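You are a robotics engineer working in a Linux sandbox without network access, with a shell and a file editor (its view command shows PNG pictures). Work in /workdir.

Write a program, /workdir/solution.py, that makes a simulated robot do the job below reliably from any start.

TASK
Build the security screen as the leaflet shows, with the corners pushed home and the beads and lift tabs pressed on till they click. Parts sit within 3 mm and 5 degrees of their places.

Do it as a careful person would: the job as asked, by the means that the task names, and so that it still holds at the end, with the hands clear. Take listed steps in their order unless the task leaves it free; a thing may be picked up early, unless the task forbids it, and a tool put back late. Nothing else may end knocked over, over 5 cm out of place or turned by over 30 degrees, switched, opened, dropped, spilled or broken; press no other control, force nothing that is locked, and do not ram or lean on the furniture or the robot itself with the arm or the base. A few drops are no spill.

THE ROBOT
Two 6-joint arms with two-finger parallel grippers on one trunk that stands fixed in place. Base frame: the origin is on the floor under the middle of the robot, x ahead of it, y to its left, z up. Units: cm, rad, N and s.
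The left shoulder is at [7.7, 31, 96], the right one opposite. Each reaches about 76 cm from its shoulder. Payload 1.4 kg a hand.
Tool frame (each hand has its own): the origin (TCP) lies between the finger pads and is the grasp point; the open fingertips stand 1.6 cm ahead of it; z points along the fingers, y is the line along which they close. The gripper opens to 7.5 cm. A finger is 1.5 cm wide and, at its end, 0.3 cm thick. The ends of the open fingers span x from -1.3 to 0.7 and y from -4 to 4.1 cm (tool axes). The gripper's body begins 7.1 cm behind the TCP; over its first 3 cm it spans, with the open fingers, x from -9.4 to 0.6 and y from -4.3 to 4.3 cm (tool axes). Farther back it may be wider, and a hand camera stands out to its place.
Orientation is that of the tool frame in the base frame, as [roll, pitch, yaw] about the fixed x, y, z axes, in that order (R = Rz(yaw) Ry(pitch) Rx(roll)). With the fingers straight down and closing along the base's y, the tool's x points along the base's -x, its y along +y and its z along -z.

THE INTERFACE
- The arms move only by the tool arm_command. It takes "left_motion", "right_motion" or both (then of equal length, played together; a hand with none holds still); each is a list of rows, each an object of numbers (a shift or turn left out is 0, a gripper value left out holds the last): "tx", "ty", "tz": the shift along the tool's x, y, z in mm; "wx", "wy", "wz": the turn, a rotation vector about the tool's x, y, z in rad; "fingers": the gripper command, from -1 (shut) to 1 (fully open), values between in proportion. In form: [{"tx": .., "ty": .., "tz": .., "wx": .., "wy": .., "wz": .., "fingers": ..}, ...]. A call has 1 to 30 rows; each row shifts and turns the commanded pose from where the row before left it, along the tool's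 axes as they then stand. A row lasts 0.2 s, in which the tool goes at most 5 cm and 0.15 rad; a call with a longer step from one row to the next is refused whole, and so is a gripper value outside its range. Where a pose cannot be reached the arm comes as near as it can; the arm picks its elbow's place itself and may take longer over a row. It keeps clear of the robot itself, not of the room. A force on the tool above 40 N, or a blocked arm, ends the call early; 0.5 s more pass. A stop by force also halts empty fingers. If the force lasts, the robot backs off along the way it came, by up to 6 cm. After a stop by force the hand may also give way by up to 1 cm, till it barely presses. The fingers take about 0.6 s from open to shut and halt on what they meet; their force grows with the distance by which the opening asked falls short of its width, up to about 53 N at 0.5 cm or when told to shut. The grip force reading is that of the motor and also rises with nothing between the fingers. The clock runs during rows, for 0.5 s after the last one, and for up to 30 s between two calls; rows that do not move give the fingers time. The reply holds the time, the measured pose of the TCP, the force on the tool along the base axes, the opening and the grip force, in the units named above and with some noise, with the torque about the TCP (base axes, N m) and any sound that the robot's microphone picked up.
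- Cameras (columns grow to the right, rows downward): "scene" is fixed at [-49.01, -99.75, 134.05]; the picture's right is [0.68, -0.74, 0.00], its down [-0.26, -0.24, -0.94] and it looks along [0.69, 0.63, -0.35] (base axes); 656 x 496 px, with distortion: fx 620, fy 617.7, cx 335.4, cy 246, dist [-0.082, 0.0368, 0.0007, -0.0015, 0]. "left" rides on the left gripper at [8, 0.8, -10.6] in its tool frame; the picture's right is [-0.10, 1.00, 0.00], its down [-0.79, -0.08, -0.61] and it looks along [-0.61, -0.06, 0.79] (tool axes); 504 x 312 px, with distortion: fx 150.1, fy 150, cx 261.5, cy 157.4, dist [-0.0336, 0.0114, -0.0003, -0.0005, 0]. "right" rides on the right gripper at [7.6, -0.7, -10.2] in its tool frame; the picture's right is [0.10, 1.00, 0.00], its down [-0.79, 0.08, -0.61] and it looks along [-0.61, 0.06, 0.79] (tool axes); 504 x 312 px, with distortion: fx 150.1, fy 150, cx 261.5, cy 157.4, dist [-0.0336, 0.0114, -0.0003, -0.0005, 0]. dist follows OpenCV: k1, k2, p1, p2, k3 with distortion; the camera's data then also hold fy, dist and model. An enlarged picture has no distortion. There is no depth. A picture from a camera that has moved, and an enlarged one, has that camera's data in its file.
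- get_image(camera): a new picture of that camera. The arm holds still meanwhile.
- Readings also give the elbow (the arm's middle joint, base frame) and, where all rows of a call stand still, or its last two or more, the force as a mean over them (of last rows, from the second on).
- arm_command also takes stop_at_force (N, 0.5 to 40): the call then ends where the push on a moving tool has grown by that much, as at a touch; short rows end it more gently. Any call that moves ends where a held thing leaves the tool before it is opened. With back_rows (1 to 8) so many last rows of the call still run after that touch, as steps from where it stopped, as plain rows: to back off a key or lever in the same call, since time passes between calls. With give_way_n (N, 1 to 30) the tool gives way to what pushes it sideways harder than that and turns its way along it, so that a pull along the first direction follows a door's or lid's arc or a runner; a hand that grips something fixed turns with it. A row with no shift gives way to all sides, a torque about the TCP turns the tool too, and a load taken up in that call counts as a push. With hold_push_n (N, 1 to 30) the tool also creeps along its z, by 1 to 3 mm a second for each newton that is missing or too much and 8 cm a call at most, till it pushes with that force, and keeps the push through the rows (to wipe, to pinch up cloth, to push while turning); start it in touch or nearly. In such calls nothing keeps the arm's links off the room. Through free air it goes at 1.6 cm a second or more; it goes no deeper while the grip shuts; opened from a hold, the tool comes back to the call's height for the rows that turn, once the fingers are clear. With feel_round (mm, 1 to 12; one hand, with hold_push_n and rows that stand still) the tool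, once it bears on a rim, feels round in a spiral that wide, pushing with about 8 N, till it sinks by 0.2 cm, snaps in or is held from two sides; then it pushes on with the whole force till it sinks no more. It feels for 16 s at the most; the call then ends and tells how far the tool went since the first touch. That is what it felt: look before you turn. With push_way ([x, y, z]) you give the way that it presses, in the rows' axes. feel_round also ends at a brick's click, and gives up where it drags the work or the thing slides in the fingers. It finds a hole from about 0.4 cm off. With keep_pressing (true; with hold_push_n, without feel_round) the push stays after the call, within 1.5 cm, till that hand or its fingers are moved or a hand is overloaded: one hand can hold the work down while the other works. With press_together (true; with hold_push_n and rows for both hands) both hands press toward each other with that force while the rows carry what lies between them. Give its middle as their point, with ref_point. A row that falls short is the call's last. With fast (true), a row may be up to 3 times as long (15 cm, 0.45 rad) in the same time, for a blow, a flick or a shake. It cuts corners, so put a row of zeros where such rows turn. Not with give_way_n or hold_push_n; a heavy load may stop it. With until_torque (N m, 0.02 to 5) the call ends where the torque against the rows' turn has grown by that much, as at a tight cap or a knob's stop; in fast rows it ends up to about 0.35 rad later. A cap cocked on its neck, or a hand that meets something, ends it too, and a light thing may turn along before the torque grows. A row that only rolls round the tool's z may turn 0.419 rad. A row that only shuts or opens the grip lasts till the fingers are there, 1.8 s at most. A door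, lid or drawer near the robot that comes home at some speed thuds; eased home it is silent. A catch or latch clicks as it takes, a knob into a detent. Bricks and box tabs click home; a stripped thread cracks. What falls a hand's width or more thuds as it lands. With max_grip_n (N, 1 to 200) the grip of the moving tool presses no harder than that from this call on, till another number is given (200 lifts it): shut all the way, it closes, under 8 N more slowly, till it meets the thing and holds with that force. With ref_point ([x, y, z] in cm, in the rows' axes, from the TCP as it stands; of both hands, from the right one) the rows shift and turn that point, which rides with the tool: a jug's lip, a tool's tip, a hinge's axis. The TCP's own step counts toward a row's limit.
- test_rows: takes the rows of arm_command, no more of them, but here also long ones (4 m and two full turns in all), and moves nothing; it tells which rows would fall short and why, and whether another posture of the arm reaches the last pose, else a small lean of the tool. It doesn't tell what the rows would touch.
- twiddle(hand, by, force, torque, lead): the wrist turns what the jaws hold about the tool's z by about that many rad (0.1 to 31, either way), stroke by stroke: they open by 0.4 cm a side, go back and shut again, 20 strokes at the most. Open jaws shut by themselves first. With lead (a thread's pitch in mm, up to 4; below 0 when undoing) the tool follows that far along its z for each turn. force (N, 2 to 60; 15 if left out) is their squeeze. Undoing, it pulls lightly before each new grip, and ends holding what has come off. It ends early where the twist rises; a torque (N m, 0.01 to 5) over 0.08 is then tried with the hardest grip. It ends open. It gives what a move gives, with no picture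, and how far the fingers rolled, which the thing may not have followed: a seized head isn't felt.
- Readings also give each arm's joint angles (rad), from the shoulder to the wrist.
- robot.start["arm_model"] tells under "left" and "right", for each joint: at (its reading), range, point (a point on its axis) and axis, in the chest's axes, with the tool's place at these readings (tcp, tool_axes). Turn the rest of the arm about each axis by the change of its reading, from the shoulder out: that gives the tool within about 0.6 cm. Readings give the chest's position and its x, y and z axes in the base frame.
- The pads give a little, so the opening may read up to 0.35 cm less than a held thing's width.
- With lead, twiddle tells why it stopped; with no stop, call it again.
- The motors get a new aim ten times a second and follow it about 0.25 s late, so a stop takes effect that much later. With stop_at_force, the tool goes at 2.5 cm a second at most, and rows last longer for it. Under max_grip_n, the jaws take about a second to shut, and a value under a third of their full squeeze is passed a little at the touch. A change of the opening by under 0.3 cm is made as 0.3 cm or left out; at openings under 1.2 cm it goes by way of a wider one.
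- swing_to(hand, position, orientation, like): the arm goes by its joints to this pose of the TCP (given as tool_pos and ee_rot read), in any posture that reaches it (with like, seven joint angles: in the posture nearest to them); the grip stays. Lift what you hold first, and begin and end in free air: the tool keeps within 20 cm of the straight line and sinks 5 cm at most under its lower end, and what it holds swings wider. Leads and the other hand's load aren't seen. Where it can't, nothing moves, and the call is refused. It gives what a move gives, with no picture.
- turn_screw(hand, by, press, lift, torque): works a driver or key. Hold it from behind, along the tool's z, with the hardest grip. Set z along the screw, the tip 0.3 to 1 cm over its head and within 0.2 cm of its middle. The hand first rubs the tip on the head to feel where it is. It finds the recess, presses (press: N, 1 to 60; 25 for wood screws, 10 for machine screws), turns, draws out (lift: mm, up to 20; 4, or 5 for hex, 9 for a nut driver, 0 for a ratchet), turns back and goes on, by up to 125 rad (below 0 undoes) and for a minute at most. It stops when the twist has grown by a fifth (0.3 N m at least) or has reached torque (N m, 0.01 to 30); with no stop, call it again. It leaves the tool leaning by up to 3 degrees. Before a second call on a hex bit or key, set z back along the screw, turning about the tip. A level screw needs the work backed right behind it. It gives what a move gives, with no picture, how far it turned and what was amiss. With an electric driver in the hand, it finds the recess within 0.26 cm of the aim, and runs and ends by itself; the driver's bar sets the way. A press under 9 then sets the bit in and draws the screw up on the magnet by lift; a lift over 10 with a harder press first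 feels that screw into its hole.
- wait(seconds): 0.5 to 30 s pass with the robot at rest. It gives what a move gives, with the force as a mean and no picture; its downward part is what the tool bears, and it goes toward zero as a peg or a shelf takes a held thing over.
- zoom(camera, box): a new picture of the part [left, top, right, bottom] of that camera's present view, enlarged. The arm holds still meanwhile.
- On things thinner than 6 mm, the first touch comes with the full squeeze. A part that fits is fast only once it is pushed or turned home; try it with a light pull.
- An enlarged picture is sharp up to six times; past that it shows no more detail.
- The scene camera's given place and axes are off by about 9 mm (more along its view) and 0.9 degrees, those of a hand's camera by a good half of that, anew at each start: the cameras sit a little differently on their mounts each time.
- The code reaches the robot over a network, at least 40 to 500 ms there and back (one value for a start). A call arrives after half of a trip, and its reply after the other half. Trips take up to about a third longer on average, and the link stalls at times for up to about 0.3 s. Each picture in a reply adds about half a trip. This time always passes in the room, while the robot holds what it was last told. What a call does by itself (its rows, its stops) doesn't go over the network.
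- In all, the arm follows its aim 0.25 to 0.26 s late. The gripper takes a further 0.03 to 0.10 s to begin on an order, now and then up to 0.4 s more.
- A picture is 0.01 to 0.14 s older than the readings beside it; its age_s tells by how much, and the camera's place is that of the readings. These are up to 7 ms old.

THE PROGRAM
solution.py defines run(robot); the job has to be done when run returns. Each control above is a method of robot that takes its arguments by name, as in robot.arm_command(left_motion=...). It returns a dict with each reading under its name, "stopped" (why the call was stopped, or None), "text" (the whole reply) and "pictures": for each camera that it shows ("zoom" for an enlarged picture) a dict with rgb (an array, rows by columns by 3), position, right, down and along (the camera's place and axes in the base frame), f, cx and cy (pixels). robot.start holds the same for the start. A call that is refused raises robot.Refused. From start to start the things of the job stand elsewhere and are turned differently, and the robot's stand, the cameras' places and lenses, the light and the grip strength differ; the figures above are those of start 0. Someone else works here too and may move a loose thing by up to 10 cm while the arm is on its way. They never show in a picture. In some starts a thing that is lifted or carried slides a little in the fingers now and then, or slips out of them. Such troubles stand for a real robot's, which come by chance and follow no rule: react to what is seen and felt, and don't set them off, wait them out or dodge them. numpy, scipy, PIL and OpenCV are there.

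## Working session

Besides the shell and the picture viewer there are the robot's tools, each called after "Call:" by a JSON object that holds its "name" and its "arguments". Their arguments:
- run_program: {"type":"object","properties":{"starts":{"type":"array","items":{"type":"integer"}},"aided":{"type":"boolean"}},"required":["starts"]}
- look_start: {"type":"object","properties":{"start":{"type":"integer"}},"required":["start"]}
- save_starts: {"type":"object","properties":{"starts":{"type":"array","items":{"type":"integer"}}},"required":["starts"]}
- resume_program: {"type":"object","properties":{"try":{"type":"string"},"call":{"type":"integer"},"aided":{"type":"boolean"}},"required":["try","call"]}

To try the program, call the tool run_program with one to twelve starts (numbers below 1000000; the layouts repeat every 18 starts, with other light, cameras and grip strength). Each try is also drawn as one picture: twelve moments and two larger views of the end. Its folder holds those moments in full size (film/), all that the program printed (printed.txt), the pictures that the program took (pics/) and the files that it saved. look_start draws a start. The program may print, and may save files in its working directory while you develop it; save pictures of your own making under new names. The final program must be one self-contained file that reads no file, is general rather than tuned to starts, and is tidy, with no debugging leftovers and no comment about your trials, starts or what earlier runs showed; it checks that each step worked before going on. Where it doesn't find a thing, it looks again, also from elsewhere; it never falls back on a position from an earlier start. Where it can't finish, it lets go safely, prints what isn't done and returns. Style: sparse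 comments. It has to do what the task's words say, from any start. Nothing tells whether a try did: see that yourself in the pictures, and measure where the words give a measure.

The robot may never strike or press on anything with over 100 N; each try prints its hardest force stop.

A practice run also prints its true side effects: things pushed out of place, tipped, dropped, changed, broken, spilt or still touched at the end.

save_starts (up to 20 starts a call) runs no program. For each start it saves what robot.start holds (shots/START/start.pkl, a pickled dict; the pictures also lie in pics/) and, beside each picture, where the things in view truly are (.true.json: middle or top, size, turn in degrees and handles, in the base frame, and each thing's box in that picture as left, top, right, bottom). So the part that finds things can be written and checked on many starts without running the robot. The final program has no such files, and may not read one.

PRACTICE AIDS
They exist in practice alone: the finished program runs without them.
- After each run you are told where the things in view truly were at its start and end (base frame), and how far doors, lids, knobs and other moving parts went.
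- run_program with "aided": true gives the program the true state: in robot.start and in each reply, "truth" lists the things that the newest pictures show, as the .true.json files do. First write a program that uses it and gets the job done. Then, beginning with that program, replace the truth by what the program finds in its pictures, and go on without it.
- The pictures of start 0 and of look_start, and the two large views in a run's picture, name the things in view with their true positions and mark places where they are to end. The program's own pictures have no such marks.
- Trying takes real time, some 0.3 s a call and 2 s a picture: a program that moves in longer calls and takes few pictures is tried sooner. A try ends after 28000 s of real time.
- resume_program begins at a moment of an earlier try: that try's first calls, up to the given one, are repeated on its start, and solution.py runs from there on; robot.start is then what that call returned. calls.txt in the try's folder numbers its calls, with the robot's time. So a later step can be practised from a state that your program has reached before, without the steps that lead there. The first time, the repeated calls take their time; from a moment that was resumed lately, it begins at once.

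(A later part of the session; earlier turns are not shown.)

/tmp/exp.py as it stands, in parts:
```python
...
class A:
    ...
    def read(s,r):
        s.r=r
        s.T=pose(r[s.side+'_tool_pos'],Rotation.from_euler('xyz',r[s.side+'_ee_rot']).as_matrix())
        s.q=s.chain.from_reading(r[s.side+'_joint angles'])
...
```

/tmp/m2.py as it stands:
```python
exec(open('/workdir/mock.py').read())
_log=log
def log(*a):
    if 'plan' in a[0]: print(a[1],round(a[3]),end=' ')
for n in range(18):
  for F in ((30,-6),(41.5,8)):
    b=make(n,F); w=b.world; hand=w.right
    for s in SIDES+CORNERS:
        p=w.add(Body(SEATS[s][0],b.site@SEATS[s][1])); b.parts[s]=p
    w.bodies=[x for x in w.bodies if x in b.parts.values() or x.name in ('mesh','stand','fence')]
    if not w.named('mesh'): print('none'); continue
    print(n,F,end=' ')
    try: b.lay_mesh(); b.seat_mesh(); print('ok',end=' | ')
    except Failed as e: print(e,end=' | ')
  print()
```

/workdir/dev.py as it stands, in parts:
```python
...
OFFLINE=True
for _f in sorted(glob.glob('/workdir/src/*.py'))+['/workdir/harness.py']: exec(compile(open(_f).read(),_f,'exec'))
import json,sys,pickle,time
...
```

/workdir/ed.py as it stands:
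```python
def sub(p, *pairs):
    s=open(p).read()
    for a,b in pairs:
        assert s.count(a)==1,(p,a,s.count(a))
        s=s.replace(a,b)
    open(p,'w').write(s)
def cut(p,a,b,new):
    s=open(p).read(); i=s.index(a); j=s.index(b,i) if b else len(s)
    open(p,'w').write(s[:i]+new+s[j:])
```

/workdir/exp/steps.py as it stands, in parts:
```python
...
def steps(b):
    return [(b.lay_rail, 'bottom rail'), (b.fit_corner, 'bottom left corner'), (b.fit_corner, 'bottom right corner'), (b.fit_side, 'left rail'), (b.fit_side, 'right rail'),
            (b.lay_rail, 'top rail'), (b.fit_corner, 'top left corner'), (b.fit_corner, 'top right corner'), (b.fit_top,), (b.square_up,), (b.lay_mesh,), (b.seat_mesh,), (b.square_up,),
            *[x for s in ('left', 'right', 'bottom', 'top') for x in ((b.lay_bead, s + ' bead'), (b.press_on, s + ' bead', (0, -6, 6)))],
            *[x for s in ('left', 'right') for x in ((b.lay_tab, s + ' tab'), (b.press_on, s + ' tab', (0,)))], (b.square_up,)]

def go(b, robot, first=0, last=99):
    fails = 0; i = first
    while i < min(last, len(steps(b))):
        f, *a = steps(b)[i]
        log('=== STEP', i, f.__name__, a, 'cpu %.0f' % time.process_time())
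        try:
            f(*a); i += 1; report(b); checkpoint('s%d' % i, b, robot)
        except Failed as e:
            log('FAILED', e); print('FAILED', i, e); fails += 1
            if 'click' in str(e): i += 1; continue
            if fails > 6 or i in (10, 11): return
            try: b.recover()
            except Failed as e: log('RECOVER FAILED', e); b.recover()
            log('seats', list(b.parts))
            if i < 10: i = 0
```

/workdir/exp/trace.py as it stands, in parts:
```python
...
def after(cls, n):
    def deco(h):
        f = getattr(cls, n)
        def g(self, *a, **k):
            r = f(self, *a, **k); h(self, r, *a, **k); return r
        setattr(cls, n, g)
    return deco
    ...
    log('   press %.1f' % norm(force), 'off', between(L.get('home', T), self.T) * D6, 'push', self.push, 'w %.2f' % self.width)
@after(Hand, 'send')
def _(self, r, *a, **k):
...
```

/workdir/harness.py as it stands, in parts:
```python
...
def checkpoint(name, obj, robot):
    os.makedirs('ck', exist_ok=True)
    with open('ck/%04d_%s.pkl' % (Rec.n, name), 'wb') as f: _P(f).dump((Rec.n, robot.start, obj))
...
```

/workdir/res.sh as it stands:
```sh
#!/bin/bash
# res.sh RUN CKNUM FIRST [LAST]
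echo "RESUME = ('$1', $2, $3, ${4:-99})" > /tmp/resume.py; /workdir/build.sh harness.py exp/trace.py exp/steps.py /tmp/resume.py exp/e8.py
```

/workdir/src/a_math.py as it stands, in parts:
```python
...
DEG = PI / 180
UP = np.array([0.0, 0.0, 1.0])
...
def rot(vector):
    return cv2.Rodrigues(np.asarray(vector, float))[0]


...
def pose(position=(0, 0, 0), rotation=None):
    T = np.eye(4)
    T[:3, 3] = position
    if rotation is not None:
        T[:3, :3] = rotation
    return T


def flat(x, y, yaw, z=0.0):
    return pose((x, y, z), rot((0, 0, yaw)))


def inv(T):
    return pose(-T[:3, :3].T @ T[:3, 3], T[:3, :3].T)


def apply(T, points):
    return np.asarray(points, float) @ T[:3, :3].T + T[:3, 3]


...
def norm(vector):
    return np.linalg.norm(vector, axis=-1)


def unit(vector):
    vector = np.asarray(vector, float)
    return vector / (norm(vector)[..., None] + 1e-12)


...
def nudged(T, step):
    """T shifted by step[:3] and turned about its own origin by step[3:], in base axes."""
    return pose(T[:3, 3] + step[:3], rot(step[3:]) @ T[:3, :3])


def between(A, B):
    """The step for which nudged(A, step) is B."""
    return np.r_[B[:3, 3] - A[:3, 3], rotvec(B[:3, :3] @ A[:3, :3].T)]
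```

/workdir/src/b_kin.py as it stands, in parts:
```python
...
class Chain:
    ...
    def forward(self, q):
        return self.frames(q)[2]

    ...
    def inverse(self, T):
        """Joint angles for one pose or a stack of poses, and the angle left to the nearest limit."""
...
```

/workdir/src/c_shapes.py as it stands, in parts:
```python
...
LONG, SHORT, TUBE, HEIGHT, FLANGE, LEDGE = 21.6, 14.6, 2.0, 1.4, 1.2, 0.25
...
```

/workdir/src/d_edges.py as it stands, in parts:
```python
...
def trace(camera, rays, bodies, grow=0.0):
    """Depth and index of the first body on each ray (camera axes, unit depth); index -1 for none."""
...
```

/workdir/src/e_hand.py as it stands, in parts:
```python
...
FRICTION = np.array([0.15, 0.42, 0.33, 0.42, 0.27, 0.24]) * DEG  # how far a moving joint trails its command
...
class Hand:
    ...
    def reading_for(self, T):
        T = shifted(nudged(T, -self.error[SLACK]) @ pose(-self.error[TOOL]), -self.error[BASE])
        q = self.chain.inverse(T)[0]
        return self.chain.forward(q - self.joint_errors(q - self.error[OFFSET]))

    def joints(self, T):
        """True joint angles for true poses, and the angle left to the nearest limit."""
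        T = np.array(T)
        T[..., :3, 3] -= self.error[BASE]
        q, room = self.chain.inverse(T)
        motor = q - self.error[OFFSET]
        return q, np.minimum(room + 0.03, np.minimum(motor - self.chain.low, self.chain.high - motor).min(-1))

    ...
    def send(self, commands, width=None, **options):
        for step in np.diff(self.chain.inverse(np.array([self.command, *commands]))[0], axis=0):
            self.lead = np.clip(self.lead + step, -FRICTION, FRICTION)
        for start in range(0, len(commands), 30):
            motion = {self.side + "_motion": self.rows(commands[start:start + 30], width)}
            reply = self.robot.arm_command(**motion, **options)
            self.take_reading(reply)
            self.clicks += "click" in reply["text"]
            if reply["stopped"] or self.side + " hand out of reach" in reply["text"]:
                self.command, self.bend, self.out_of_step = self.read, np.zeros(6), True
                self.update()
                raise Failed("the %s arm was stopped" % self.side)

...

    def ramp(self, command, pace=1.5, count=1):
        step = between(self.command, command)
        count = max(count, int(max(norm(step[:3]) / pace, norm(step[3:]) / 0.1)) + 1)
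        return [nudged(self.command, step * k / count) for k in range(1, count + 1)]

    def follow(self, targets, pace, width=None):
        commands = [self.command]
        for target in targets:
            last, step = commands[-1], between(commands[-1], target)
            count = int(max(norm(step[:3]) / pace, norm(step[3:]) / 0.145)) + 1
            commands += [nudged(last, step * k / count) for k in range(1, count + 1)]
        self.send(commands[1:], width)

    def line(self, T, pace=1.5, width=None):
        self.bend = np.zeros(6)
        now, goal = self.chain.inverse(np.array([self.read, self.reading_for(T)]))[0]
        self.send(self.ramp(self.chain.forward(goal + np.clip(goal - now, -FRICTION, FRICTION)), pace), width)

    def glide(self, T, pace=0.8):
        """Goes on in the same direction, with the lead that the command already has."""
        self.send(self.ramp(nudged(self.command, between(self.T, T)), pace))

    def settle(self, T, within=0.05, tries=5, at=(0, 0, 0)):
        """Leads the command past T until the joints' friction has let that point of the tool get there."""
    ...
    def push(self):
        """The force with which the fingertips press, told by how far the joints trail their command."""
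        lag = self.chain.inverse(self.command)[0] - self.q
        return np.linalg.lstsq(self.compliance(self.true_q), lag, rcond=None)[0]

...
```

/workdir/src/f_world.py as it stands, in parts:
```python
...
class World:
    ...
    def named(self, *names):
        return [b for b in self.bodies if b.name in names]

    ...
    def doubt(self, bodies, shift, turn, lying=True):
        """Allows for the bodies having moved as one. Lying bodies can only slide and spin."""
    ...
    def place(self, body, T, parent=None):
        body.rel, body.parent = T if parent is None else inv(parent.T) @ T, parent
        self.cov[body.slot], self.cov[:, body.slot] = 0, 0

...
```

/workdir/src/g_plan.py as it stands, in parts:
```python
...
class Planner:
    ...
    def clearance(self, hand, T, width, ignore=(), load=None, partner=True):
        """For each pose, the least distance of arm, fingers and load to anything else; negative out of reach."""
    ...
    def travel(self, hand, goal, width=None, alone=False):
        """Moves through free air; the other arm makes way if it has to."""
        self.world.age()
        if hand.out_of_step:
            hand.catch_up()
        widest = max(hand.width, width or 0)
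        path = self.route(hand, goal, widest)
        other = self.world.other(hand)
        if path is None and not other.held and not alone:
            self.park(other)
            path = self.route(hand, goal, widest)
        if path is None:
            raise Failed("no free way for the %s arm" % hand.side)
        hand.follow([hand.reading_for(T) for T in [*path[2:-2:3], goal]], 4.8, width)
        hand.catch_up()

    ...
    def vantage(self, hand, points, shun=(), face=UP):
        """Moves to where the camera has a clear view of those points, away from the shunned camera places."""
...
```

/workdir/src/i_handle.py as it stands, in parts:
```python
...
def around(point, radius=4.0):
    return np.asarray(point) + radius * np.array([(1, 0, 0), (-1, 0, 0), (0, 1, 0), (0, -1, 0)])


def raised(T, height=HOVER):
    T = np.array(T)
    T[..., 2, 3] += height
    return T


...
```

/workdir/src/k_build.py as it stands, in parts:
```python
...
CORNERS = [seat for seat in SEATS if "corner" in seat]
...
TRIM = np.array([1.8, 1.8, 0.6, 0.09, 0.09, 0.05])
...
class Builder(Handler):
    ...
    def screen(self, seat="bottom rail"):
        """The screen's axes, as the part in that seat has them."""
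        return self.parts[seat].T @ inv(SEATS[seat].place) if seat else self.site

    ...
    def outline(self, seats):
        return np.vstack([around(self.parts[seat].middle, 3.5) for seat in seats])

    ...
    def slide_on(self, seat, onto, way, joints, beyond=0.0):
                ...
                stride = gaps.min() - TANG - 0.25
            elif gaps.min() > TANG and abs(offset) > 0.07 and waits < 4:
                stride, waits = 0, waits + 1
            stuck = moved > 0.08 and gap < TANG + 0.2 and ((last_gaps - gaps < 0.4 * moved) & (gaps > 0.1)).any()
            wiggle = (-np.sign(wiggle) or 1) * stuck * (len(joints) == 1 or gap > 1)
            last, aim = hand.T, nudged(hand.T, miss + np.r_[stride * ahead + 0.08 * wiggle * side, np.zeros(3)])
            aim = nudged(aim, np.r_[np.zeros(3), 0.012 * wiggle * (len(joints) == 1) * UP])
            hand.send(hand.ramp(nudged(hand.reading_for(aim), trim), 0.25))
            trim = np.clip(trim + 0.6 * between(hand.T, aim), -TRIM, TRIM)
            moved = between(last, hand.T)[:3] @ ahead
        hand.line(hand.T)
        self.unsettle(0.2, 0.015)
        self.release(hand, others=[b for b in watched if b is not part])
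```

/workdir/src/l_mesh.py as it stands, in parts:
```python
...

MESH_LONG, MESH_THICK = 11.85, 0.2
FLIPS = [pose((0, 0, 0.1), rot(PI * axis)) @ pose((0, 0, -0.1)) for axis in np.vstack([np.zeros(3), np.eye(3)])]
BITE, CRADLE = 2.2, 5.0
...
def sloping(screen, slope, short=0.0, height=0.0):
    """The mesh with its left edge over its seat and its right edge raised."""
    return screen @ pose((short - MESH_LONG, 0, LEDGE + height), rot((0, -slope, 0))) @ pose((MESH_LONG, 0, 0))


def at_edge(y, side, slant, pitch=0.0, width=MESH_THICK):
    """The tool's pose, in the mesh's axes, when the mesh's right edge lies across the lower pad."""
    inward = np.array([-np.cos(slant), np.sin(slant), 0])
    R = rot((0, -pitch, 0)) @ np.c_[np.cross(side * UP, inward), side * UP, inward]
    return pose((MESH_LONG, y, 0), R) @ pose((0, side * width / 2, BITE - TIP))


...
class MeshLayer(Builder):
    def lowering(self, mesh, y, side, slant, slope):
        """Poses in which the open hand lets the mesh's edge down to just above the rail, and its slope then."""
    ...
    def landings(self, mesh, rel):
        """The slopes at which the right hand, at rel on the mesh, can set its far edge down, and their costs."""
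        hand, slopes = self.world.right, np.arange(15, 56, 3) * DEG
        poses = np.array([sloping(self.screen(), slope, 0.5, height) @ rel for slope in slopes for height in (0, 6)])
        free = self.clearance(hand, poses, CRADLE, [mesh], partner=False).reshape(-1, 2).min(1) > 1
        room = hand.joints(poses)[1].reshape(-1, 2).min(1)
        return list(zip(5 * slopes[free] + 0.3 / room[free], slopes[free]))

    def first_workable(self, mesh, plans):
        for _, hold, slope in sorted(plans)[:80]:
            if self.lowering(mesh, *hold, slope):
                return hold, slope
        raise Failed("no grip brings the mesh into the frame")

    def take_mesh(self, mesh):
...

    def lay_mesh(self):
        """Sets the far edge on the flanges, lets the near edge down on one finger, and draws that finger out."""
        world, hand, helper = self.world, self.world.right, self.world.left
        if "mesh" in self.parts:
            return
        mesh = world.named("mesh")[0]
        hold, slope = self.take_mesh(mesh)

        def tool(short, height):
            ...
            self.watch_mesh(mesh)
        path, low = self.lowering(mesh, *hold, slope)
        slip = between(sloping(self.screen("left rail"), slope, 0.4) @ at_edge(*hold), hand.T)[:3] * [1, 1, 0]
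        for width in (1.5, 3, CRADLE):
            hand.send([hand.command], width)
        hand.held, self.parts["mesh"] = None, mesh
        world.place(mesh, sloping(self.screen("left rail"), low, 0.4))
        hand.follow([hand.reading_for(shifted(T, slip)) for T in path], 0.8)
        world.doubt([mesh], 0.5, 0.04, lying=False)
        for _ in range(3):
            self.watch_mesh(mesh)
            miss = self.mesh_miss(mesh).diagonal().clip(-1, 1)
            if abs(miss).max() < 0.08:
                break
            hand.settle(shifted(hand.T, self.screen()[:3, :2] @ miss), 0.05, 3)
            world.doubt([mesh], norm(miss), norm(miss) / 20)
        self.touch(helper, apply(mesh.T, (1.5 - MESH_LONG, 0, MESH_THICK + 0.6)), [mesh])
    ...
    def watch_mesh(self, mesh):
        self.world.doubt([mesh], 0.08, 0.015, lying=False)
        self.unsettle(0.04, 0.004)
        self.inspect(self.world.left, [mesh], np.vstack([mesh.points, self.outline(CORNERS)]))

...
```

View /workdir/start0/pics/000_scene.png

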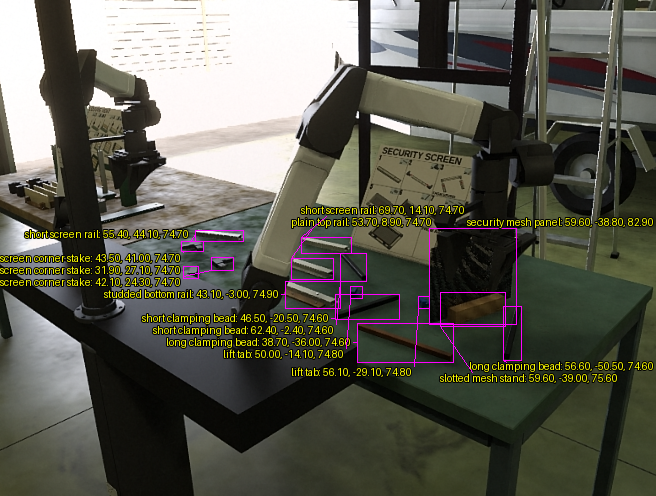

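```bash
cd /workdir && grep -E "STEP|FAILED|view gaps|truth studded|push_in" runs/021*/log.txt | cut -c1-170; echo; grep -E "STEP|FAILED|view gaps|truth studded|push_in|slide pl" runs/022*/log.txt | cut -c1-200 | tail -42
```

```text
[40 0] === STEP 0 lay_rail ['bottom rail'] cpu 1
[107 126]    truth studded bottom rail [31.0, 30.9, 74.9] -90.0 0 | mine [30.98 30.93 74.95] -90.0 0.0
[107 126] === STEP 1 fit_corner ['bottom left corner'] cpu 3
[110 131] FAILED the corner is not where it was
[113 133]    view gaps []  []
[113 133] === STEP 0 lay_rail ['bottom rail'] cpu 4
[113 133]    truth studded bottom rail [31.0, 30.9, 74.9] -90.0 0 | mine [31.03 30.79 74.95] -90.1 0.0
[113 133] === STEP 1 fit_corner ['bottom left corner'] cpu 4
[178 191]    truth studded bottom rail [31.0, 30.8, 74.9] -90.0 0 | mine [30.94 30.69 74.95] -89.9 0.0
[178 191] === STEP 2 fit_corner ['bottom right corner'] cpu 7
[232 237]    truth studded bottom rail [31.0, 31.0, 74.9] -90.0 0 | mine [30.95 30.99 74.95] -89.7 0.0
[232 237] === STEP 3 fit_side ['left rail'] cpu 9
[312 313]    truth studded bottom rail [30.8, 30.8, 74.9] -89.0 0 | mine [30.84 30.7  74.95] -89.1 0.0
[312 313] === STEP 4 fit_side ['right rail'] cpu 12
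[389 384]    truth studded bottom rail [30.6, 30.9, 74.9] -90.0 0 | mine [30.6  30.9  74.95] -89.8 0.0
[389 384] === STEP 5 lay_rail ['top rail'] cpu 16
[416 410]    truth studded bottom rail [30.6, 30.9, 74.9] -90.0 0 | mine [30.61 30.9  74.95] -89.8 0.0
[416 410] === STEP 6 fit_corner ['top left corner'] cpu 17
[477 470]    truth studded bottom rail [30.4, 30.9, 74.9] -88.0 0 | mine [30.3  30.81 74.95] -89.2 0.0
[477 470] === STEP 7 fit_corner ['top right corner'] cpu 19
[533 522]    truth studded bottom rail [30.3, 30.9, 74.9] -89.0 0 | mine [30.52 30.9  74.95] -89.0 0.0
[533 522] === STEP 8 fit_top [] cpu 22
[539 526]    view gaps [ 0.02  0.02 -0.01 -0.    3.41  0.01  3.48 -0.02] skew 0.45 [np.float64(-0.15), np.float64(-0.4)]
[563 547]    view gaps [ 0.01  0.06 -0.02 -0.01  3.34 -0.03  3.45 -0.02] skew 0.36 [np.float64(-0.2), np.float64(-0.39)]
[587 567]    view gaps [ 0.02  0.13 -0.01  0.    3.26 -0.02  3.46 -0.01] skew 0.35 [np.float64(-0.34), np.float64(-0.4)]
[587 567] push_in top rail
[656 617]    truth studded bottom rail [29.7, 30.8, 74.9] -89.0 0 | mine [29.69 30.99 74.95] -88.5 0.0
[656 617] === STEP 9 square_up [] cpu 30
[662 622]    view gaps [ 0.   -0.    0.01  0.02 -0.03  0.01  0.58  0.02] skew 0.14 [np.float64(-0.0), np.float64(0.02)]
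[662 622] push_in bottom rail
[807 702]    view gaps [-0.01  0.05  0.02  0.06 -0.03  0.01 -0.03  0.04] skew -0.04 [np.float64(-0.01), np.float64(0.01)]
[807 702]    truth studded bottom rail [30.2, 30.8, 74.9] -89.0 0 | mine [30.13 30.75 74.95] -88.5 0.0
[807 702] === STEP 10 lay_mesh [] cpu 44
[837 741] FAILED the mesh met something on its way down

[820 719] === STEP 8 fit_top [] cpu 9
[826 722]    view gaps [ 0.11  0.02 -0.01  0.    2.18  0.04  2.23 -0.  ] skew -0.49 [np.float64(0.27), np.float64(0.44)]
[826 722] push_in top rail
[842 740]    slide plays [ 2.19  0.41  0.9   2.26  0.77 -2.28] moved 0.00 wig 0 stride -0.26 err [-0.05  0.15 -0.01 -0.02 -0.03  0.15] push [ 0.12  0.16 -1.26]
[846 741]    slide plays [ 2.4   0.01  0.78  2.41  0.17 -1.23] moved -0.22 wig 0 stride 0.00 err [-0.06 -0.11 -0.01  0.07  0.12 -0.33] push [ 0.1   0.09 -1.33]
[850 743]    slide plays [ 2.38 -0.14  0.84  2.36 -0.01 -0.8 ] moved 0.07 wig 0 stride 0.00 err [ 0.04 -0.06 -0.02  0.03 -0.03  0.01] push [ 0.12  0.16 -1.33]
[854 746]    slide plays [ 2.42 -0.08  0.86  2.41 -0.01 -0.57] moved -0.04 wig 0 stride 0.30 err [ 0.28 -0.03  0.01  0.09 -0.27 -0.31] push [-0.02  0.2  -1.66]
[858 747]    slide plays [ 2.4  -0.08  0.87  2.39 -0.01 -0.27] moved 0.02 wig 0 stride 0.30 err [ 0.23 -0.01 -0.03  0.12 -0.42 -0.2 ] push [-0.23 -0.03 -1.15]
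[862 749]    slide plays [ 2.32 -0.05  0.85  2.35  0.01 -0.26] moved 0.07 wig 0 stride 0.30 err [-0.05  0.   -0.05  0.22 -0.27  0.05] push [-0.41 -0.23 -1.  ]
[866 751]    slide plays [ 2.12  0.01  0.86  2.21  0.01 -0.73] moved 0.35 wig 0 stride 0.30 err [ 0.35 -0.    0.    0.14 -0.73  0.13] push [-0.77 -0.36 -0.94]
[870 753]    slide plays [ 2.15  0.02  1.12  2.16 -0.01 -0.71] moved -0.05 wig 0 stride 0.30 err [ 0.1   0.19 -0.02 -0.04 -0.23  0.22] push [-0.84 -0.53 -0.63]
[874 755]    slide plays [ 2.13  0.01  1.43  1.95  0.01 -0.88] moved 0.19 wig 1 stride 0.30 err [ 0.07  0.   -0.05  0.04 -0.24 -0.28] push [-0.96 -0.54 -0.59]
[878 757]    slide plays [ 2.13  0.01  1.77  1.77  0.04 -0.96] moved 0.23 wig -1 stride 0.30 err [ 0.12  0.11 -0.    0.06 -0.24 -0.18] push [-1.1  -0.62 -0.61]
[882 759]    slide plays [ 2.12 -0.01  2.16  1.55  0.01 -0.96] moved 0.17 wig 1 stride 0.30 err [ 0.01 -0.05 -0.06  0.    0.26 -0.16] push [-0.79 -0.52 -0.5 ]
[886 762]    slide plays [ 2.09  0.    1.56  1.52  0.03 -1.73] moved 0.29 wig -1 stride 0.30 err [ 0.1   0.1  -0.03 -0.04 -0.16  0.36] push [-0.84 -0.55 -0.61]
[890 764]    slide plays [ 2.14 -0.04  2.27  1.16 -0.02 -1.06] moved 0.19 wig 1 stride 0.60 err [-0.13 -0.06 -0.04  0.02  0.42  0.02] push [-0.58 -0.55 -0.61]
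[894 766]    slide plays [ 1.47  0.01  1.68  0.55  0.02 -1.49] moved 0.74 wig 0 stride 0.60 err [-0.05  0.05 -0.02 -0.07  0.33  0.22] push [-0.44 -0.59 -0.44]
[898 768]    slide plays [ 0.83 -0.02  1.64 -0.01  0.01 -1.23] moved 0.64 wig 0 stride 0.58 err [ 0.06 -0.05 -0.03  0.   -0.13 -0.04] push [-0.7  -0.61 -0.31]
[902 771]    slide plays [ 0.72 -0.01  1.63  0.01  0.02 -0.92] moved 0.52 wig 0 stride 0.53 err [ 0.09 -0.08 -0.03  0.01 -0.38 -0.18] push [-0.97 -0.63 -0.41]
[910 775]    truth studded bottom rail [27.0, 30.3, 74.9] -85.0 0 | mine [27.03 30.16 74.95] -85.2 0.0
[910 775] === STEP 9 square_up [] cpu 18
[916 780]    view gaps [ 0.11  0.    0.01 -0.02  0.64  0.59 -0.03  0.  ] skew 0.12 [np.float64(-0.0), np.float64(-0.02)]
[916 780] push_in top rail
[932 797]    slide plays [ 0.67 -0.03  1.68  0.02 -0.02 -0.16] moved 0.00 wig 0 stride 0.58 err [ 0.53  0.04  0.03 -0.   -0.66 -0.28] push [-0.15  0.12 -0.9 ]
[936 799]    slide plays [ 0.67 -0.03  1.72 -0.01 -0.02 -0.07] moved 0.04 wig 0 stride 0.57 err [ 0.46  0.    0.01 -0.02 -0.66 -0.29] push [-0.38 -0.04 -0.73]
[940 801]    slide plays [ 0.6  -0.01  1.58  0.   -0.   -0.19] moved 0.10 wig 0 stride 0.53 err [ 0.46 -0.05  0.04  0.02 -0.98 -0.12] push [-0.91 -0.07 -0.54]
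[944 803]    slide plays [ 0.55  0.01  1.47 -0.01  0.01 -0.21] moved 0.08 wig 0 stride 0.50 err [ 0.24  0.01  0.04 -0.06 -0.53 -0.14] push [-1.02 -0.02 -0.5 ]
[948 805]    slide plays [ 0.34  0.    1.32 -0.03 -0.01 -0.07] moved 0.26 wig 0 stride 0.39 err [ 0.03  0.09 -0.04  0.09 -0.15  0.1 ] push [-0.91 -0.14 -0.4 ]
[952 807]    slide plays [ 0.02 -0.    0.99  0.02  0.02 -0.29] moved 0.35 wig 0 stride 0.25 err [ 0.07 -0.02 -0.02  0.08 -0.32  0.11] push [-1.11 -0.2  -0.18]
[956 809]    slide plays [ 0.01 -0.    0.89 -0.01  0.02 -0.32] moved 0.18 wig 0 stride 0.15 err [-0.07  0.03 -0.06 -0.05  0.28  0.06] push [-0.9  -0.18 -0.31]
[970 818]    view gaps [ 0.2  -0.01  0.07 -0.01 -0.03  0.59 -0.04  0.01] skew 0.00 [np.float64(0.0), np.float64(-0.0)]
[970 818] push_in left rail
[988 834]    slide plays [ 0.29  0.02 -0.89  0.68 -0.01  0.13] moved 0.00 wig 0 stride 0.60 err [-0.06  0.27  0.03 -0.09 -0.12  0.12] push [-0.    0.3   0.55]
[992 836]    slide plays [ 0.08  0.01 -0.34  0.37  0.02  0.45] moved 0.33 wig 0 stride 0.42 err [-0.05  0.14  0.01  0.41  0.21 -0.12] push [0.19 0.02 0.32]
[996 838]    slide plays [ 0.01 -0.01 -0.03  0.14 -0.    0.46] moved 0.27 wig 0 stride 0.27 err [ 0.04  0.15  0.04  0.39  0.18 -0.21] push [ 0.25 -0.21 -0.13]
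[1000 840]    slide plays [0.03 0.   0.03 0.01 0.01 0.49] moved 0.12 wig 0 stride 0.15 err [-0.02  0.12  0.01  0.29  0.16 -0.28] push [ 0.37 -0.33 -0.21]
[1004 842]    slide plays [ 0.04 -0.    0.21 -0.    0.    0.49] moved 0.03 wig 0 stride 0.15 err [-0.03  0.09 -0.04  0.34 -0.12  0.04] push [ 0.21 -0.56  0.67]
[1008 844]    slide plays [ 0.02  0.02 -0.08 -0.02  0.02  0.27] moved 0.06 wig 0 stride 0.15 err [-0.14 -0.01 -0.03 -0.01  0.13 -0.01] push [ 0.41 -0.54  0.85]
[1022 851]    view gaps [ 0.03 -0.03 -0.   -0.02  0.02  0.01 -0.02 -0.01] skew -0.03 [np.float64(0.01), np.float64(-0.02)]
[1022 851]    truth studded bottom rail [26.2, 29.8, 74.9] -86.0 0 | mine [26.14 29.69 74.95] -85.7 0.0
[1022 851] === STEP 10 lay_mesh [] cpu 29
[1043 886] FAILED the right arm was stopped
```

```bash
cd /workdir && awk -F'[][ ]' '$2>=636 && $2<=807' runs/021*/log.txt | grep -E "STEP|FAILED|view gaps|push_in|slide pl|reply" | cut -c1-170
```

```text
[637 608]    slide plays [ 0.67  0.09 -0.18  1.14  0.08  0.  ] moved 0.60 wig 0 stride 0.60 err [-0.21  0.06 -0.08  0.12  0.41  0.12] push [-0.31 -0.77  0.41]
[641 610]    slide plays [-0.16  0.08  0.16  0.29  0.1  -0.01] moved 0.81 wig 0 stride 0.29 err [ 0.06  0.08 -0.07  0.02  0.03 -0.31] push [-0.47 -0.78  0.64]
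[645 612]    slide plays [-0.27  0.1   0.58 -0.18  0.18  0.21] moved 0.22 wig 0 stride 0.15 err [-0.01  0.05 -0.08  0.04  0.2  -0.35] push [-0.43 -0.78  0.62]
[649 614]    slide plays [-0.37  0.04  0.48 -0.3   0.08  0.25] moved 0.16 wig 0 stride 0.15 err [ 0.01 -0.01 -0.05 -0.01  0.02 -0.13] push [-0.47 -0.88  0.98]
[656 617] === STEP 9 square_up [] cpu 30
[662 622]    view gaps [ 0.   -0.    0.01  0.02 -0.03  0.01  0.58  0.02] skew 0.14 [np.float64(-0.0), np.float64(0.02)]
[662 622] push_in bottom rail
[681 642]    slide plays [ 0.1   0.06 -0.44  0.02  0.06  0.02] moved 0.00 wig 0 stride 0.53 err [-0.39 -0.07  0.09 -0.1   0.19  0.05] push [ 0.33 -0.15 -1.3 ]
[685 644]    slide plays [ 0.05  0.03 -0.29 -0.03  0.03  0.13] moved 0.14 wig 0 stride 0.41 err [-0.33  0.01  0.13 -0.04  0.39 -0.04] push [ 0.67 -0.49 -2.79]
[689 646]    slide plays [ 0.01  0.03 -0.28 -0.04  0.04  0.29] moved 0.08 wig 0 stride 0.35 err [-0.29 -0.01  0.12 -0.03  0.71 -0.02] push [ 1.15 -0.86 -4.49]
[693 648]    slide plays [ 0.01  0.02 -0.29 -0.04  0.03  0.45] moved 0.06 wig 0 stride 0.32 err [-0.29 -0.02  0.1  -0.17  0.98 -0.01] push [ 1.75 -1.06 -5.65]
[697 650]    slide plays [-0.02  0.02 -0.28 -0.05  0.04  0.54] moved 0.03 wig 0 stride 0.28 err [-0.23  0.07  0.11 -0.13  0.85  0.1 ] push [ 2.19 -1.29 -7.07]
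[701 652]    slide plays [-0.01  0.04 -0.31 -0.04  0.06  0.57] moved 0.05 wig 0 stride 0.26 err [-0.3  -0.09  0.07  0.    0.37  0.03] push [ 2.26 -1.37 -7.41]
[705 653]    slide plays [-0.   -0.   -0.16 -0.04  0.01  0.71] moved -0.04 wig 0 stride 0.29 err [-0.28 -0.03  0.08 -0.    0.5  -0.09] push [ 2.52 -1.48 -7.92]
[709 655]    slide plays [-0.01  0.   -0.17 -0.04  0.01  0.66] moved 0.01 wig 0 stride 0.28 err [-0.28 -0.01  0.07  0.01  0.48 -0.07] push [ 2.64 -1.55 -8.17]
[713 657]    slide plays [-0.02  0.01 -0.18 -0.04  0.01  0.64] moved -0.00 wig 0 stride 0.27 err [-0.26 -0.01  0.07  0.01  0.47 -0.06] push [ 2.64 -1.56 -8.2 ]
[717 659]    slide plays [-0.01  0.01 -0.2  -0.05  0.02  0.65] moved 0.01 wig 0 stride 0.26 err [-0.26 -0.01  0.08  0.02  0.36 -0.03] push [ 2.65 -1.57 -8.22]
[721 660]    slide plays [-0.01  0.01 -0.19 -0.05  0.02  0.67] moved -0.00 wig 0 stride 0.27 err [-0.27 -0.01  0.07  0.02  0.39 -0.03] push [ 2.6  -1.55 -8.04]
[725 662]    slide plays [-0.02  0.01 -0.18 -0.05  0.02  0.66] moved -0.00 wig 0 stride 0.26 err [-0.25 -0.01  0.07  0.01  0.41 -0.02] push [ 2.61 -1.55 -8.01]
[729 664]    slide plays [-0.02  0.01 -0.17 -0.06  0.02  0.66] moved 0.01 wig 0 stride 0.26 err [-0.26 -0.01  0.07  0.01  0.42 -0.02] push [ 2.62 -1.56 -8.01]
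[733 666]    slide plays [-0.02  0.01 -0.18 -0.06  0.02  0.63] moved 0.00 wig 0 stride 0.25 err [-0.25 -0.01  0.07  0.01  0.43  0.  ] push [ 2.62 -1.56 -8.  ]
[737 668]    slide plays [-0.03  0.01 -0.17 -0.06  0.02  0.61] moved 0.00 wig 0 stride 0.25 err [-0.25 -0.01  0.07  0.01  0.44  0.01] push [ 2.63 -1.56 -8.  ]
[741 669]    slide plays [-0.03  0.01 -0.16 -0.06  0.01  0.58] moved 0.00 wig 0 stride 0.25 err [-0.24 -0.02  0.07  0.02  0.44  0.01] push [ 2.61 -1.51 -7.74]
[745 671]    slide plays [-0.03  0.01 -0.16 -0.07  0.02  0.58] moved 0.01 wig 0 stride 0.24 err [-0.23 -0.01  0.07  0.02  0.44  0.02] push [ 2.62 -1.52 -7.75]
[749 673]    slide plays [-0.03  0.01 -0.16 -0.07  0.02  0.58] moved 0.01 wig 0 stride 0.23 err [-0.23 -0.01  0.07  0.02  0.44  0.02] push [ 2.61 -1.53 -7.74]
[753 675]    slide plays [-0.03  0.01 -0.16 -0.07  0.02  0.56] moved 0.00 wig 0 stride 0.23 err [-0.23 -0.01  0.07  0.02  0.44  0.03] push [ 2.61 -1.53 -7.72]
[757 677]    slide plays [-0.03  0.01 -0.15 -0.08  0.02  0.56] moved 0.00 wig 0 stride 0.23 err [-0.23 -0.01  0.07  0.02  0.44  0.03] push [ 2.61 -1.54 -7.71]
[761 678]    slide plays [-0.03  0.01 -0.16 -0.07  0.03  0.56] moved 0.00 wig 0 stride 0.23 err [-0.25  0.02  0.06  0.02  0.44  0.04] push [ 2.61 -1.54 -7.7 ]
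[765 680]    slide plays [-0.03  0.01 -0.17 -0.07  0.03  0.55] moved -0.02 wig 0 stride 0.24 err [-0.24 -0.02  0.06  0.02  0.43  0.06] push [ 2.59 -1.54 -7.67]
[769 682]    slide plays [-0.03  0.01 -0.15 -0.07  0.02  0.56] moved -0.00 wig 0 stride 0.24 err [-0.24 -0.01  0.07  0.02  0.42  0.03] push [ 2.59 -1.55 -7.68]
[773 684]    slide plays [-0.03  0.01 -0.14 -0.07  0.02  0.55] moved 0.00 wig 0 stride 0.24 err [-0.23  0.    0.06 -0.09  0.3  -0.09] push [ 2.57 -1.57 -7.71]
[777 686]    slide plays [-0.04  0.02 -0.13 -0.08  0.03  0.56] moved 0.01 wig 0 stride 0.23 err [-0.23 -0.01  0.05 -0.08  0.3   0.02] push [ 2.55 -1.52 -7.65]
[781 687]    slide plays [-0.02  0.01 -0.15 -0.07  0.03  0.49] moved 0.00 wig 0 stride 0.24 err [-0.24 -0.01  0.05 -0.07  0.3   0.03] push [ 2.53 -1.48 -7.61]
[785 689]    slide plays [-0.03  0.01 -0.14 -0.07  0.03  0.45] moved 0.00 wig 0 stride 0.24 err [-0.23  0.01  0.05 -0.06  0.29  0.15] push [ 2.47 -1.48 -7.61]
[789 691]    slide plays [-0.03  0.02 -0.17 -0.07  0.03  0.38] moved 0.01 wig 0 stride 0.23 err [-0.23  0.    0.05 -0.06  0.29  0.07] push [ 2.51 -1.4  -7.45]
[793 692]    slide plays [-0.03  0.02 -0.13 -0.07  0.03  0.4 ] moved 0.00 wig 0 stride 0.24 err [-0.24 -0.02  0.05 -0.06  0.29  0.04] push [ 2.5  -1.4  -7.57]
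[797 694]    slide plays [-0.03  0.01 -0.11 -0.07  0.03  0.45] moved -0.00 wig 0 stride 0.23 err [-0.24 -0.01  0.05 -0.05  0.28  0.02] push [ 2.44 -1.37 -7.48]
[807 702]    view gaps [-0.01  0.05  0.02  0.06 -0.03  0.01 -0.03  0.04] skew -0.04 [np.float64(-0.01), np.float64(0.01)]
[807 702] === STEP 10 lay_mesh [] cpu 44
```

```bash
cd /workdir && awk -F'[][ ]' '$2>=645 && $2<=662' runs/021*/log.txt | cut -c1-330
```

```text
[645 612]    slide plays [-0.27  0.1   0.58 -0.18  0.18  0.21] moved 0.22 wig 0 stride 0.15 err [-0.01  0.05 -0.08  0.04  0.2  -0.35] push [-0.43 -0.78  0.62]
[647 612]    fit right [-0.03  0.01 -0.02  0.05 -0.    0.02] short rail [ 0.14 -0.04  0.    0.   -0.    0.2 ] corner [ 0.08 -0.08  0.   -0.   -0.    0.13]
[648 612]    fit left [-0.02 -0.01 -0.01  0.01 -0.01  0.05]
[648 612]    agree top rail 0.63 8
[649 614]    slide plays [-0.37  0.04  0.48 -0.3   0.08  0.25] moved 0.16 wig 0 stride 0.15 err [ 0.01 -0.01 -0.05 -0.01  0.02 -0.13] push [-0.47 -0.88  0.98]
[651 614]    fit right [-0.03  0.01 -0.02  0.03 -0.04 -0.  ] studded rail [ 0.1   0.04  0.   -0.    0.    0.25] short rail [ 0.15  0.01  0.    0.   -0.   -0.06] corner [-0.11  0.03  0.   -0.    0.   -0.15] corner [ 0.12  0.03  0.    0.    0.   -0.06]
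[652 614]    fit left [-0.02 -0.   -0.    0.02  0.01  0.04]
[652 614]    agree top rail 0.57 8
[656 617]    fit left [ 0.06  0.    0.01 -0.    0.17 -0.07] studded rail [-0.13 -0.1   0.   -0.    0.   -0.04] top rail [ 0.29 -0.17  0.   -0.    0.    0.6 ] short rail [-0.41 -0.03  0.    0.   -0.   -0.03] short rail [-0.08 -0.08  0.    0.   -0.    0.16] corner [ 0.39 -0.21  0.    0.    0.    0.64] corner [ 0.03 -0.13  0.    0.
[656 617]    agree top rail 0.85 17
[656 617]    fit left [ 0.    0.01  0.01 -0.01  0.02  0.  ] top rail [ 0.01 -0.11  0.    0.    0.    0.01]
[656 617]    agree top rail 0.85 17
[656 617]    joint ('bottom left corner', 'bottom rail') [-0.05 -0.   -1.  ]
[656 617]    joint ('bottom left corner', 'left rail') [-0.11 -0.01  0.62]
[656 617]    joint ('bottom right corner', 'bottom rail') [-0.11 -0.   -0.66]
[656 617]    joint ('bottom right corner', 'right rail') [-0.01  0.    0.76]
[656 617]    joint ('top left corner', 'left rail') [-0.23 -0.07 -0.42]
[656 617]    joint ('top left corner', 'top rail') [ 0.05  0.12 -0.44]
[656 617]    joint ('top right corner', 'right rail') [ 0.49 -0.23 -0.78]
[656 617]    joint ('top right corner', 'top rail') [-0.01 -0.   -0.6 ]
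[656 617]    truth studded bottom rail [29.7, 30.8, 74.9] -89.0 0 | mine [29.69 30.99 74.95] -88.5 0.0
[656 617]    truth screen corner stake [30.6, 42.2, 74.7] -88.0 0 | mine [30.48 42.29 74.7 ] -87.5 0.0
[656 617]    truth screen corner stake [31.1, 19.5, 74.7] 0.0 0 | mine [31.08 19.85 74.7 ] 2.2 0.0
[656 617]    truth short screen rail [38.3, 43.5, 74.7] -178.0 0 | mine [38.12 43.79 74.7 ] -176.9 0.0
[656 617]    truth short screen rail [38.9, 18.6, 74.7] 1.0 0 | mine [38.89 19.14 74.7 ] 2.9 0.0
[656 617]    truth plain top rail [47.8, 31.3, 74.7] 93.0 0 | mine [47.59 31.79 74.7 ] 93.1 0.0
[656 617]    truth screen corner stake [46.1, 42.6, 74.7] -178.0 0 | mine [45.75 43.04 74.7 ] -176.4 0.0
[656 617]    truth screen corner stake [47.2, 19.9, 74.7] 93.0 0 | mine [47.11 20.45 74.7 ] 93.7 0.0
[656 617] === STEP 9 square_up [] cpu 30
[656 617] vantage left ..
[662 622]    fit left [ 0.13 -0.17  0.09 -0.14  0.15 -0.3 ] studded rail [-0.01 -0.14  0.    0.   -0.   -0.2 ] top rail [ 0.06 -0.47  0.    0.    0.   -0.24] short rail [-0.07 -0.42  0.   -0.    0.   -1.04] short rail [ 0.12 -0.29  0.   -0.    0.   -1.31] corner [ 0.01 -0.55  0.   -0.   -0.   -0.28] corner [ 0.15 -0.49  0.   -0.
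[662 622]    agree studded rail 0.82 45
[662 622]    agree corner 0.78 23
[662 622]    agree corner 0.73 22
[662 622]    fit left [-0.02 -0.01  0.01  0.01 -0.04 -0.01]
[662 622]    agree corner 0.73 22
[662 622]    agree short rail 0.79 38
[662 622]    fit left [-0.01 -0.01  0.01  0.01 -0.03 -0.01]
[662 622]    agree short rail 0.79 38
[662 622]    agree short rail 0.78 33
[662 622]    fit left [-0.01 -0.01  0.    0.   -0.02 -0.  ]
[662 622]    agree short rail 0.78 34
[662 622]    agree top rail 0.77 38
[662 622]    fit left [-0.01 -0.    0.    0.   -0.02  0.  ]
[662 622]    agree top rail 0.77 38
[662 622]    agree corner 0.84 15
[662 622]    fit left [-0.01 -0.    0.    0.01 -0.02 -0.  ]
[662 622]    agree corner 0.84 15
[662 622]    agree corner 0.75 14
[662 622]    fit left [-0.01 -0.    0.    0.   -0.01  0.  ]
[662 622]    agree corner 0.75 14
[662 622]    view gaps [ 0.   -0.    0.01  0.02 -0.03  0.01  0.58  0.02] skew 0.14 [np.float64(-0.0), np.float64(0.02)]
[662 622] push_in bottom rail
[662 622] pick left <studded rail [29.7 30.8]> grip(w2.0 c0.0 at [-0. -0.  2.] tilt -0) 0
```

```bash
cd /workdir && python3 - <<'E'
exec(open('ed.py').read())
sub('src/k_build.py',
("""            trim = np.clip(trim + 0.6 * between(hand.T, aim), -TRIM, TRIM)
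""","""            lag = between(hand.T, aim)
            lag[2] = max(lag[2], -0.04 * (hand.push[2] + 1.5))
            trim = np.clip(trim + 0.6 * lag, -TRIM, TRIM)
"""))
sub('src/e_hand.py',
("""        for step in np.diff(self.chain.inverse(np.array([self.command, *commands]))[0], axis=0):
            self.lead = np.clip(self.lead + step, -FRICTION, FRICTION)
""","""        angles, room = self.chain.inverse(np.array([self.command, *commands]))
        if room[1:].min() < 0.01:
            angles = angles.clip(self.chain.low + 0.01, self.chain.high - 0.01)
            commands = self.paced([self.chain.forward(q) for q in angles[1:]], 4.8)
        for step in np.diff(angles, axis=0):
            self.lead = np.clip(self.lead + step, -FRICTION, FRICTION)
"""),
("""    def ramp(self, command, pace=1.5, count=1):
        step = between(self.command, command)
        count = max(count, int(max(norm(step[:3]) / pace, norm(step[3:]) / 0.1)) + 1)
        return [nudged(self.command, step * k / count) for k in range(1, count + 1)]

    def follow(self, targets, pace, width=None):
        commands = [self.command]
        for target in targets:
            last, step = commands[-1], between(commands[-1], target)
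            count = int(max(norm(step[:3]) / pace, norm(step[3:]) / 0.145)) + 1
            commands += [nudged(last, step * k / count) for k in range(1, count + 1)]
        self.send(commands[1:], width)
""","""    def paced(self, targets, pace, turn=0.145):
        commands = [self.command]
        for target in targets:
            last, step = commands[-1], between(commands[-1], target)
            count = int(max(norm(step[:3]) / pace, norm(step[3:]) / turn)) + 1
            commands += [nudged(last, step * k / count) for k in range(1, count + 1)]
        return commands[1:]

    def ramp(self, command, pace=1.5):
        self.send(self.paced([command], pace, 0.1))

    def follow(self, path, pace, width=None):
        self.send(self.paced([self.reading_for(T) for T in path], pace), width)
"""))
import re,glob
for f in glob.glob('src/*.py'):
    s=open(f).read()
    s2=re.sub(r'(\w+)\.send\(\1\.ramp\((.*)\)\)\n', r'\1.ramp(\2)\n', s)
    open(f,'w').write(s2)
sub('src/g_plan.py',("hand.follow([hand.reading_for(T) for T in [*path[2:-2:3], goal]], 4.8, width)","hand.follow([*path[2:-2:3], goal], 4.8, width)"))
cut('src/l_mesh.py','    def lay_mesh','        world.doubt([mesh], 0.5, 0.04, lying=False)','''    def aim_edge(self, mesh, short, height):
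        """The tool's pose that has the sagging mesh's far edge that short of and above its seat."""
        hand = self.world.right
        ends = apply(mesh.T, [(-MESH_LONG, y, 0) for y in (-MESH_WIDE, MESH_WIDE)])
        grip = pose(hand.T[:3, 3])
        axis = unit(ends[np.argmin(ends[:, 2])] - grip[:3, 3])
        twist = -axis * mesh.T[2, 1] / np.cross(axis, mesh.T[:3, 1])[2]
        turns = np.array([grip @ pose(rotation=rot(share * twist)) @ inv(grip) for share in (1, 0.7, 0.35, 0)])
        level = turns[0] @ mesh.T
        x, y, z = apply(level, (-MESH_LONG, 0, 0))
        edge = flat(x, y, np.arctan2(-level[0, 1], level[1, 1]), z)
        poses = self.screen("left rail") @ pose((short - MESH_LONG, 0, LEDGE + height)) @ inv(edge) @ turns @ hand.T
        free = self.clearance(hand, poses, CRADLE, [mesh], partner=False)
        return poses[np.argmax(np.minimum(hand.joints(poses)[1], 0.08) + (free > 0.5))]

    def lay_mesh(self):
        """Sets the far edge on the flanges, lets the near edge down on one finger, and draws that finger out."""
        world, hand, helper = self.world, self.world.right, self.world.left
        if "mesh" in self.parts:
            return
        mesh = world.named("mesh")[0]
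        hold, slope = self.take_mesh(mesh)
        self.travel(hand, sloping(self.screen("left rail"), slope, 0.6, 6) @ inv(mesh.rel))
        self.vantage(helper, np.vstack([self.outline(CORNERS[::2]), raised(mesh.T, -3)[:3, 3] + around(0, 12)]),
                     face=unit(UP - self.screen()[:3, 0]))
        world.doubt([mesh], 0.3, 0.1, lying=False)
        self.watch_mesh(mesh)
        for short, height, within in ((0.8, 3, 0.3), (0.7, 1.8, 0.1), (0.6, 0.7, 0.15), (0.4, 0.1, 0.3)):
            T = self.aim_edge(mesh, short, height)
            hand.glide(T, 0.5)
            hand.settle(T, within, 3, apply(mesh.rel, (-MESH_LONG, 0, 0)))
            self.watch_mesh(mesh)
        slope = self.first_workable(mesh, [(abs(s - np.arcsin(mesh.T[2, 0])), hold, s) for s in SLOPES])[1]
        path, low = self.lowering(mesh, *hold, slope)
        slip = between(sloping(self.screen("left rail"), slope, 0.4) @ at_edge(*hold), hand.T)
        for width in (1.5, 3, CRADLE):
            hand.send([hand.command], width)
        hand.held, self.parts["mesh"] = None, mesh
        world.place(mesh, sloping(self.screen("left rail"), low, 0.4))
        hand.follow([nudged(T, slip * share) for T, share in zip(path, np.linspace(0.9, 0, len(path)))], 0.8)
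''')
sub('src/l_mesh.py',("MESH_LONG, MESH_THICK = 11.85, 0.2","MESH_LONG, MESH_WIDE, MESH_THICK = 11.85, 8.35, 0.2\nSLOPES = np.arange(15, 56, 3) * DEG"),
("""        hand, slopes = self.world.right, np.arange(15, 56, 3) * DEG
        poses = np.array([sloping(self.screen(), slope, 0.5, height) @ rel for slope in slopes for height in (0, 6)])""",
"""        hand = self.world.right
        poses = np.array([sloping(self.screen(), slope, 0.5, height) @ rel for slope in SLOPES for height in (0, 6)])"""),
("5 * slopes[free] + 0.3 / room[free], slopes[free]","5 * SLOPES[free] + 0.3 / room[free], SLOPES[free]"))
sub('exp/trace.py',("@after(Hand, 'send')","@after(Hand, 'ramp')"))
sub('exp/steps.py',("if fails > 6 or i in (10, 11): return","if fails > 6 or i in (10, 11): checkpoint('fail', b, robot); return"))
E
grep -n "ramp(" src/*.py; python3 /tmp/m2.py 2>&1 | cut -c1-220 | head -7; ./res.sh 021 807 9
```

```text
src/e_hand.py:129:    def ramp(self, command, pace=1.5):
src/e_hand.py:138:        self.send(self.ramp(self.chain.forward(goal + np.clip(goal - now, -FRICTION, FRICTION)), pace), width)
src/e_hand.py:142:        self.ramp(nudged(self.command, between(self.T, T)), pace)
src/e_hand.py:154:            self.ramp(self.chain.forward(goal + slack * np.minimum(2 * abs(goal - now) / FRICTION, 0.55)))
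src/e_hand.py:163:            self.ramp(shifted(self.command, -0.15 * UP))
src/k_build.py:268:            hand.ramp(nudged(hand.reading_for(aim), trim), 0.25)
src/l_mesh.py:76:        hand.ramp(raised(hand.command, 6.5), 0.6)
src/l_mesh.py:129:        hand.ramp(shifted(hand.command, 4 * self.screen()[:3, 0]), 0.3)
0 (30, -6) [-1. -1. 24.] 18 Traceback (most recent call last):
  File "/tmp/m2.py", line 13, in <module>
    try: b.lay_mesh(); b.seat_mesh(); print('ok',end=' | ')
         ~~~~~~~~~~^^
  File "/workdir/src/l_mesh.py", line 100, in lay_mesh
    hold, slope = self.take_mesh(mesh)
                  ~~~~~~~~~~~~~~^^^^^^
```

```bash
cd /workdir && python3 - <<'E'
exec(open('ed.py').read())
sub('src/e_hand.py',("self.send(self.ramp(self.chain.forward(goal + np.clip(goal - now, -FRICTION, FRICTION)), pace), width)","self.ramp(self.chain.forward(goal + np.clip(goal - now, -FRICTION, FRICTION)), pace)"),
("def line(self, T, pace=1.5, width=None):","def line(self, T, pace=1.5):"))
E
python3 /tmp/m2.py 2>&1 | cut -c1-220 | head -7; ./res.sh 021 807 9
```

```text
0 (30, -6) [-1. -1. 24.] 18 [-1. -1. 24.] 18 ok | 0 (41.5, 8) [-1. -1. 24.] 18 [-1. -1. 24.] 18 ok | 
1 (30, -6) [-4. -1. 40.] 27 [-4. -1. 40.] 27 ok | 1 (41.5, 8) [-4. -1. 40.] 21 [-4. -1. 40.] 21 ok | 
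2 (30, -6) [-6.8 -1.  40. ] 33 [-6.8 -1.  40. ] 33 ok | 2 (41.5, 8) [-6.8 -1.  40. ] 27 [-6.8 -1.  40. ] 27 ok | 
3 (30, -6) [-1. -1. 32.] 18 [-1. -1. 32.] 18 ok | 3 (41.5, 8) [-1. -1. 32.] 18 [-1. -1. 32.] 18 ok | 
4 (30, -6) [-4. -1. 56.] 33 [-4. -1. 56.] 33 ok | 4 (41.5, 8) [-4. -1. 56.] 30 [-4. -1. 56.] 30 ok | 
5 (30, -6) [-6.8  -1.   72.01] 42 [-6.8  -1.   72.01] 42 ok | 5 (41.5, 8) no grip brings the mesh into the frame | 
6 (30, -6) [-1. -1. 24.] 18 [-1. -1. 24.] 18 ok | 6 (41.5, 8) [-4. -1.  8.] 15 [-4. -1.  8.] 15 ok | 
```

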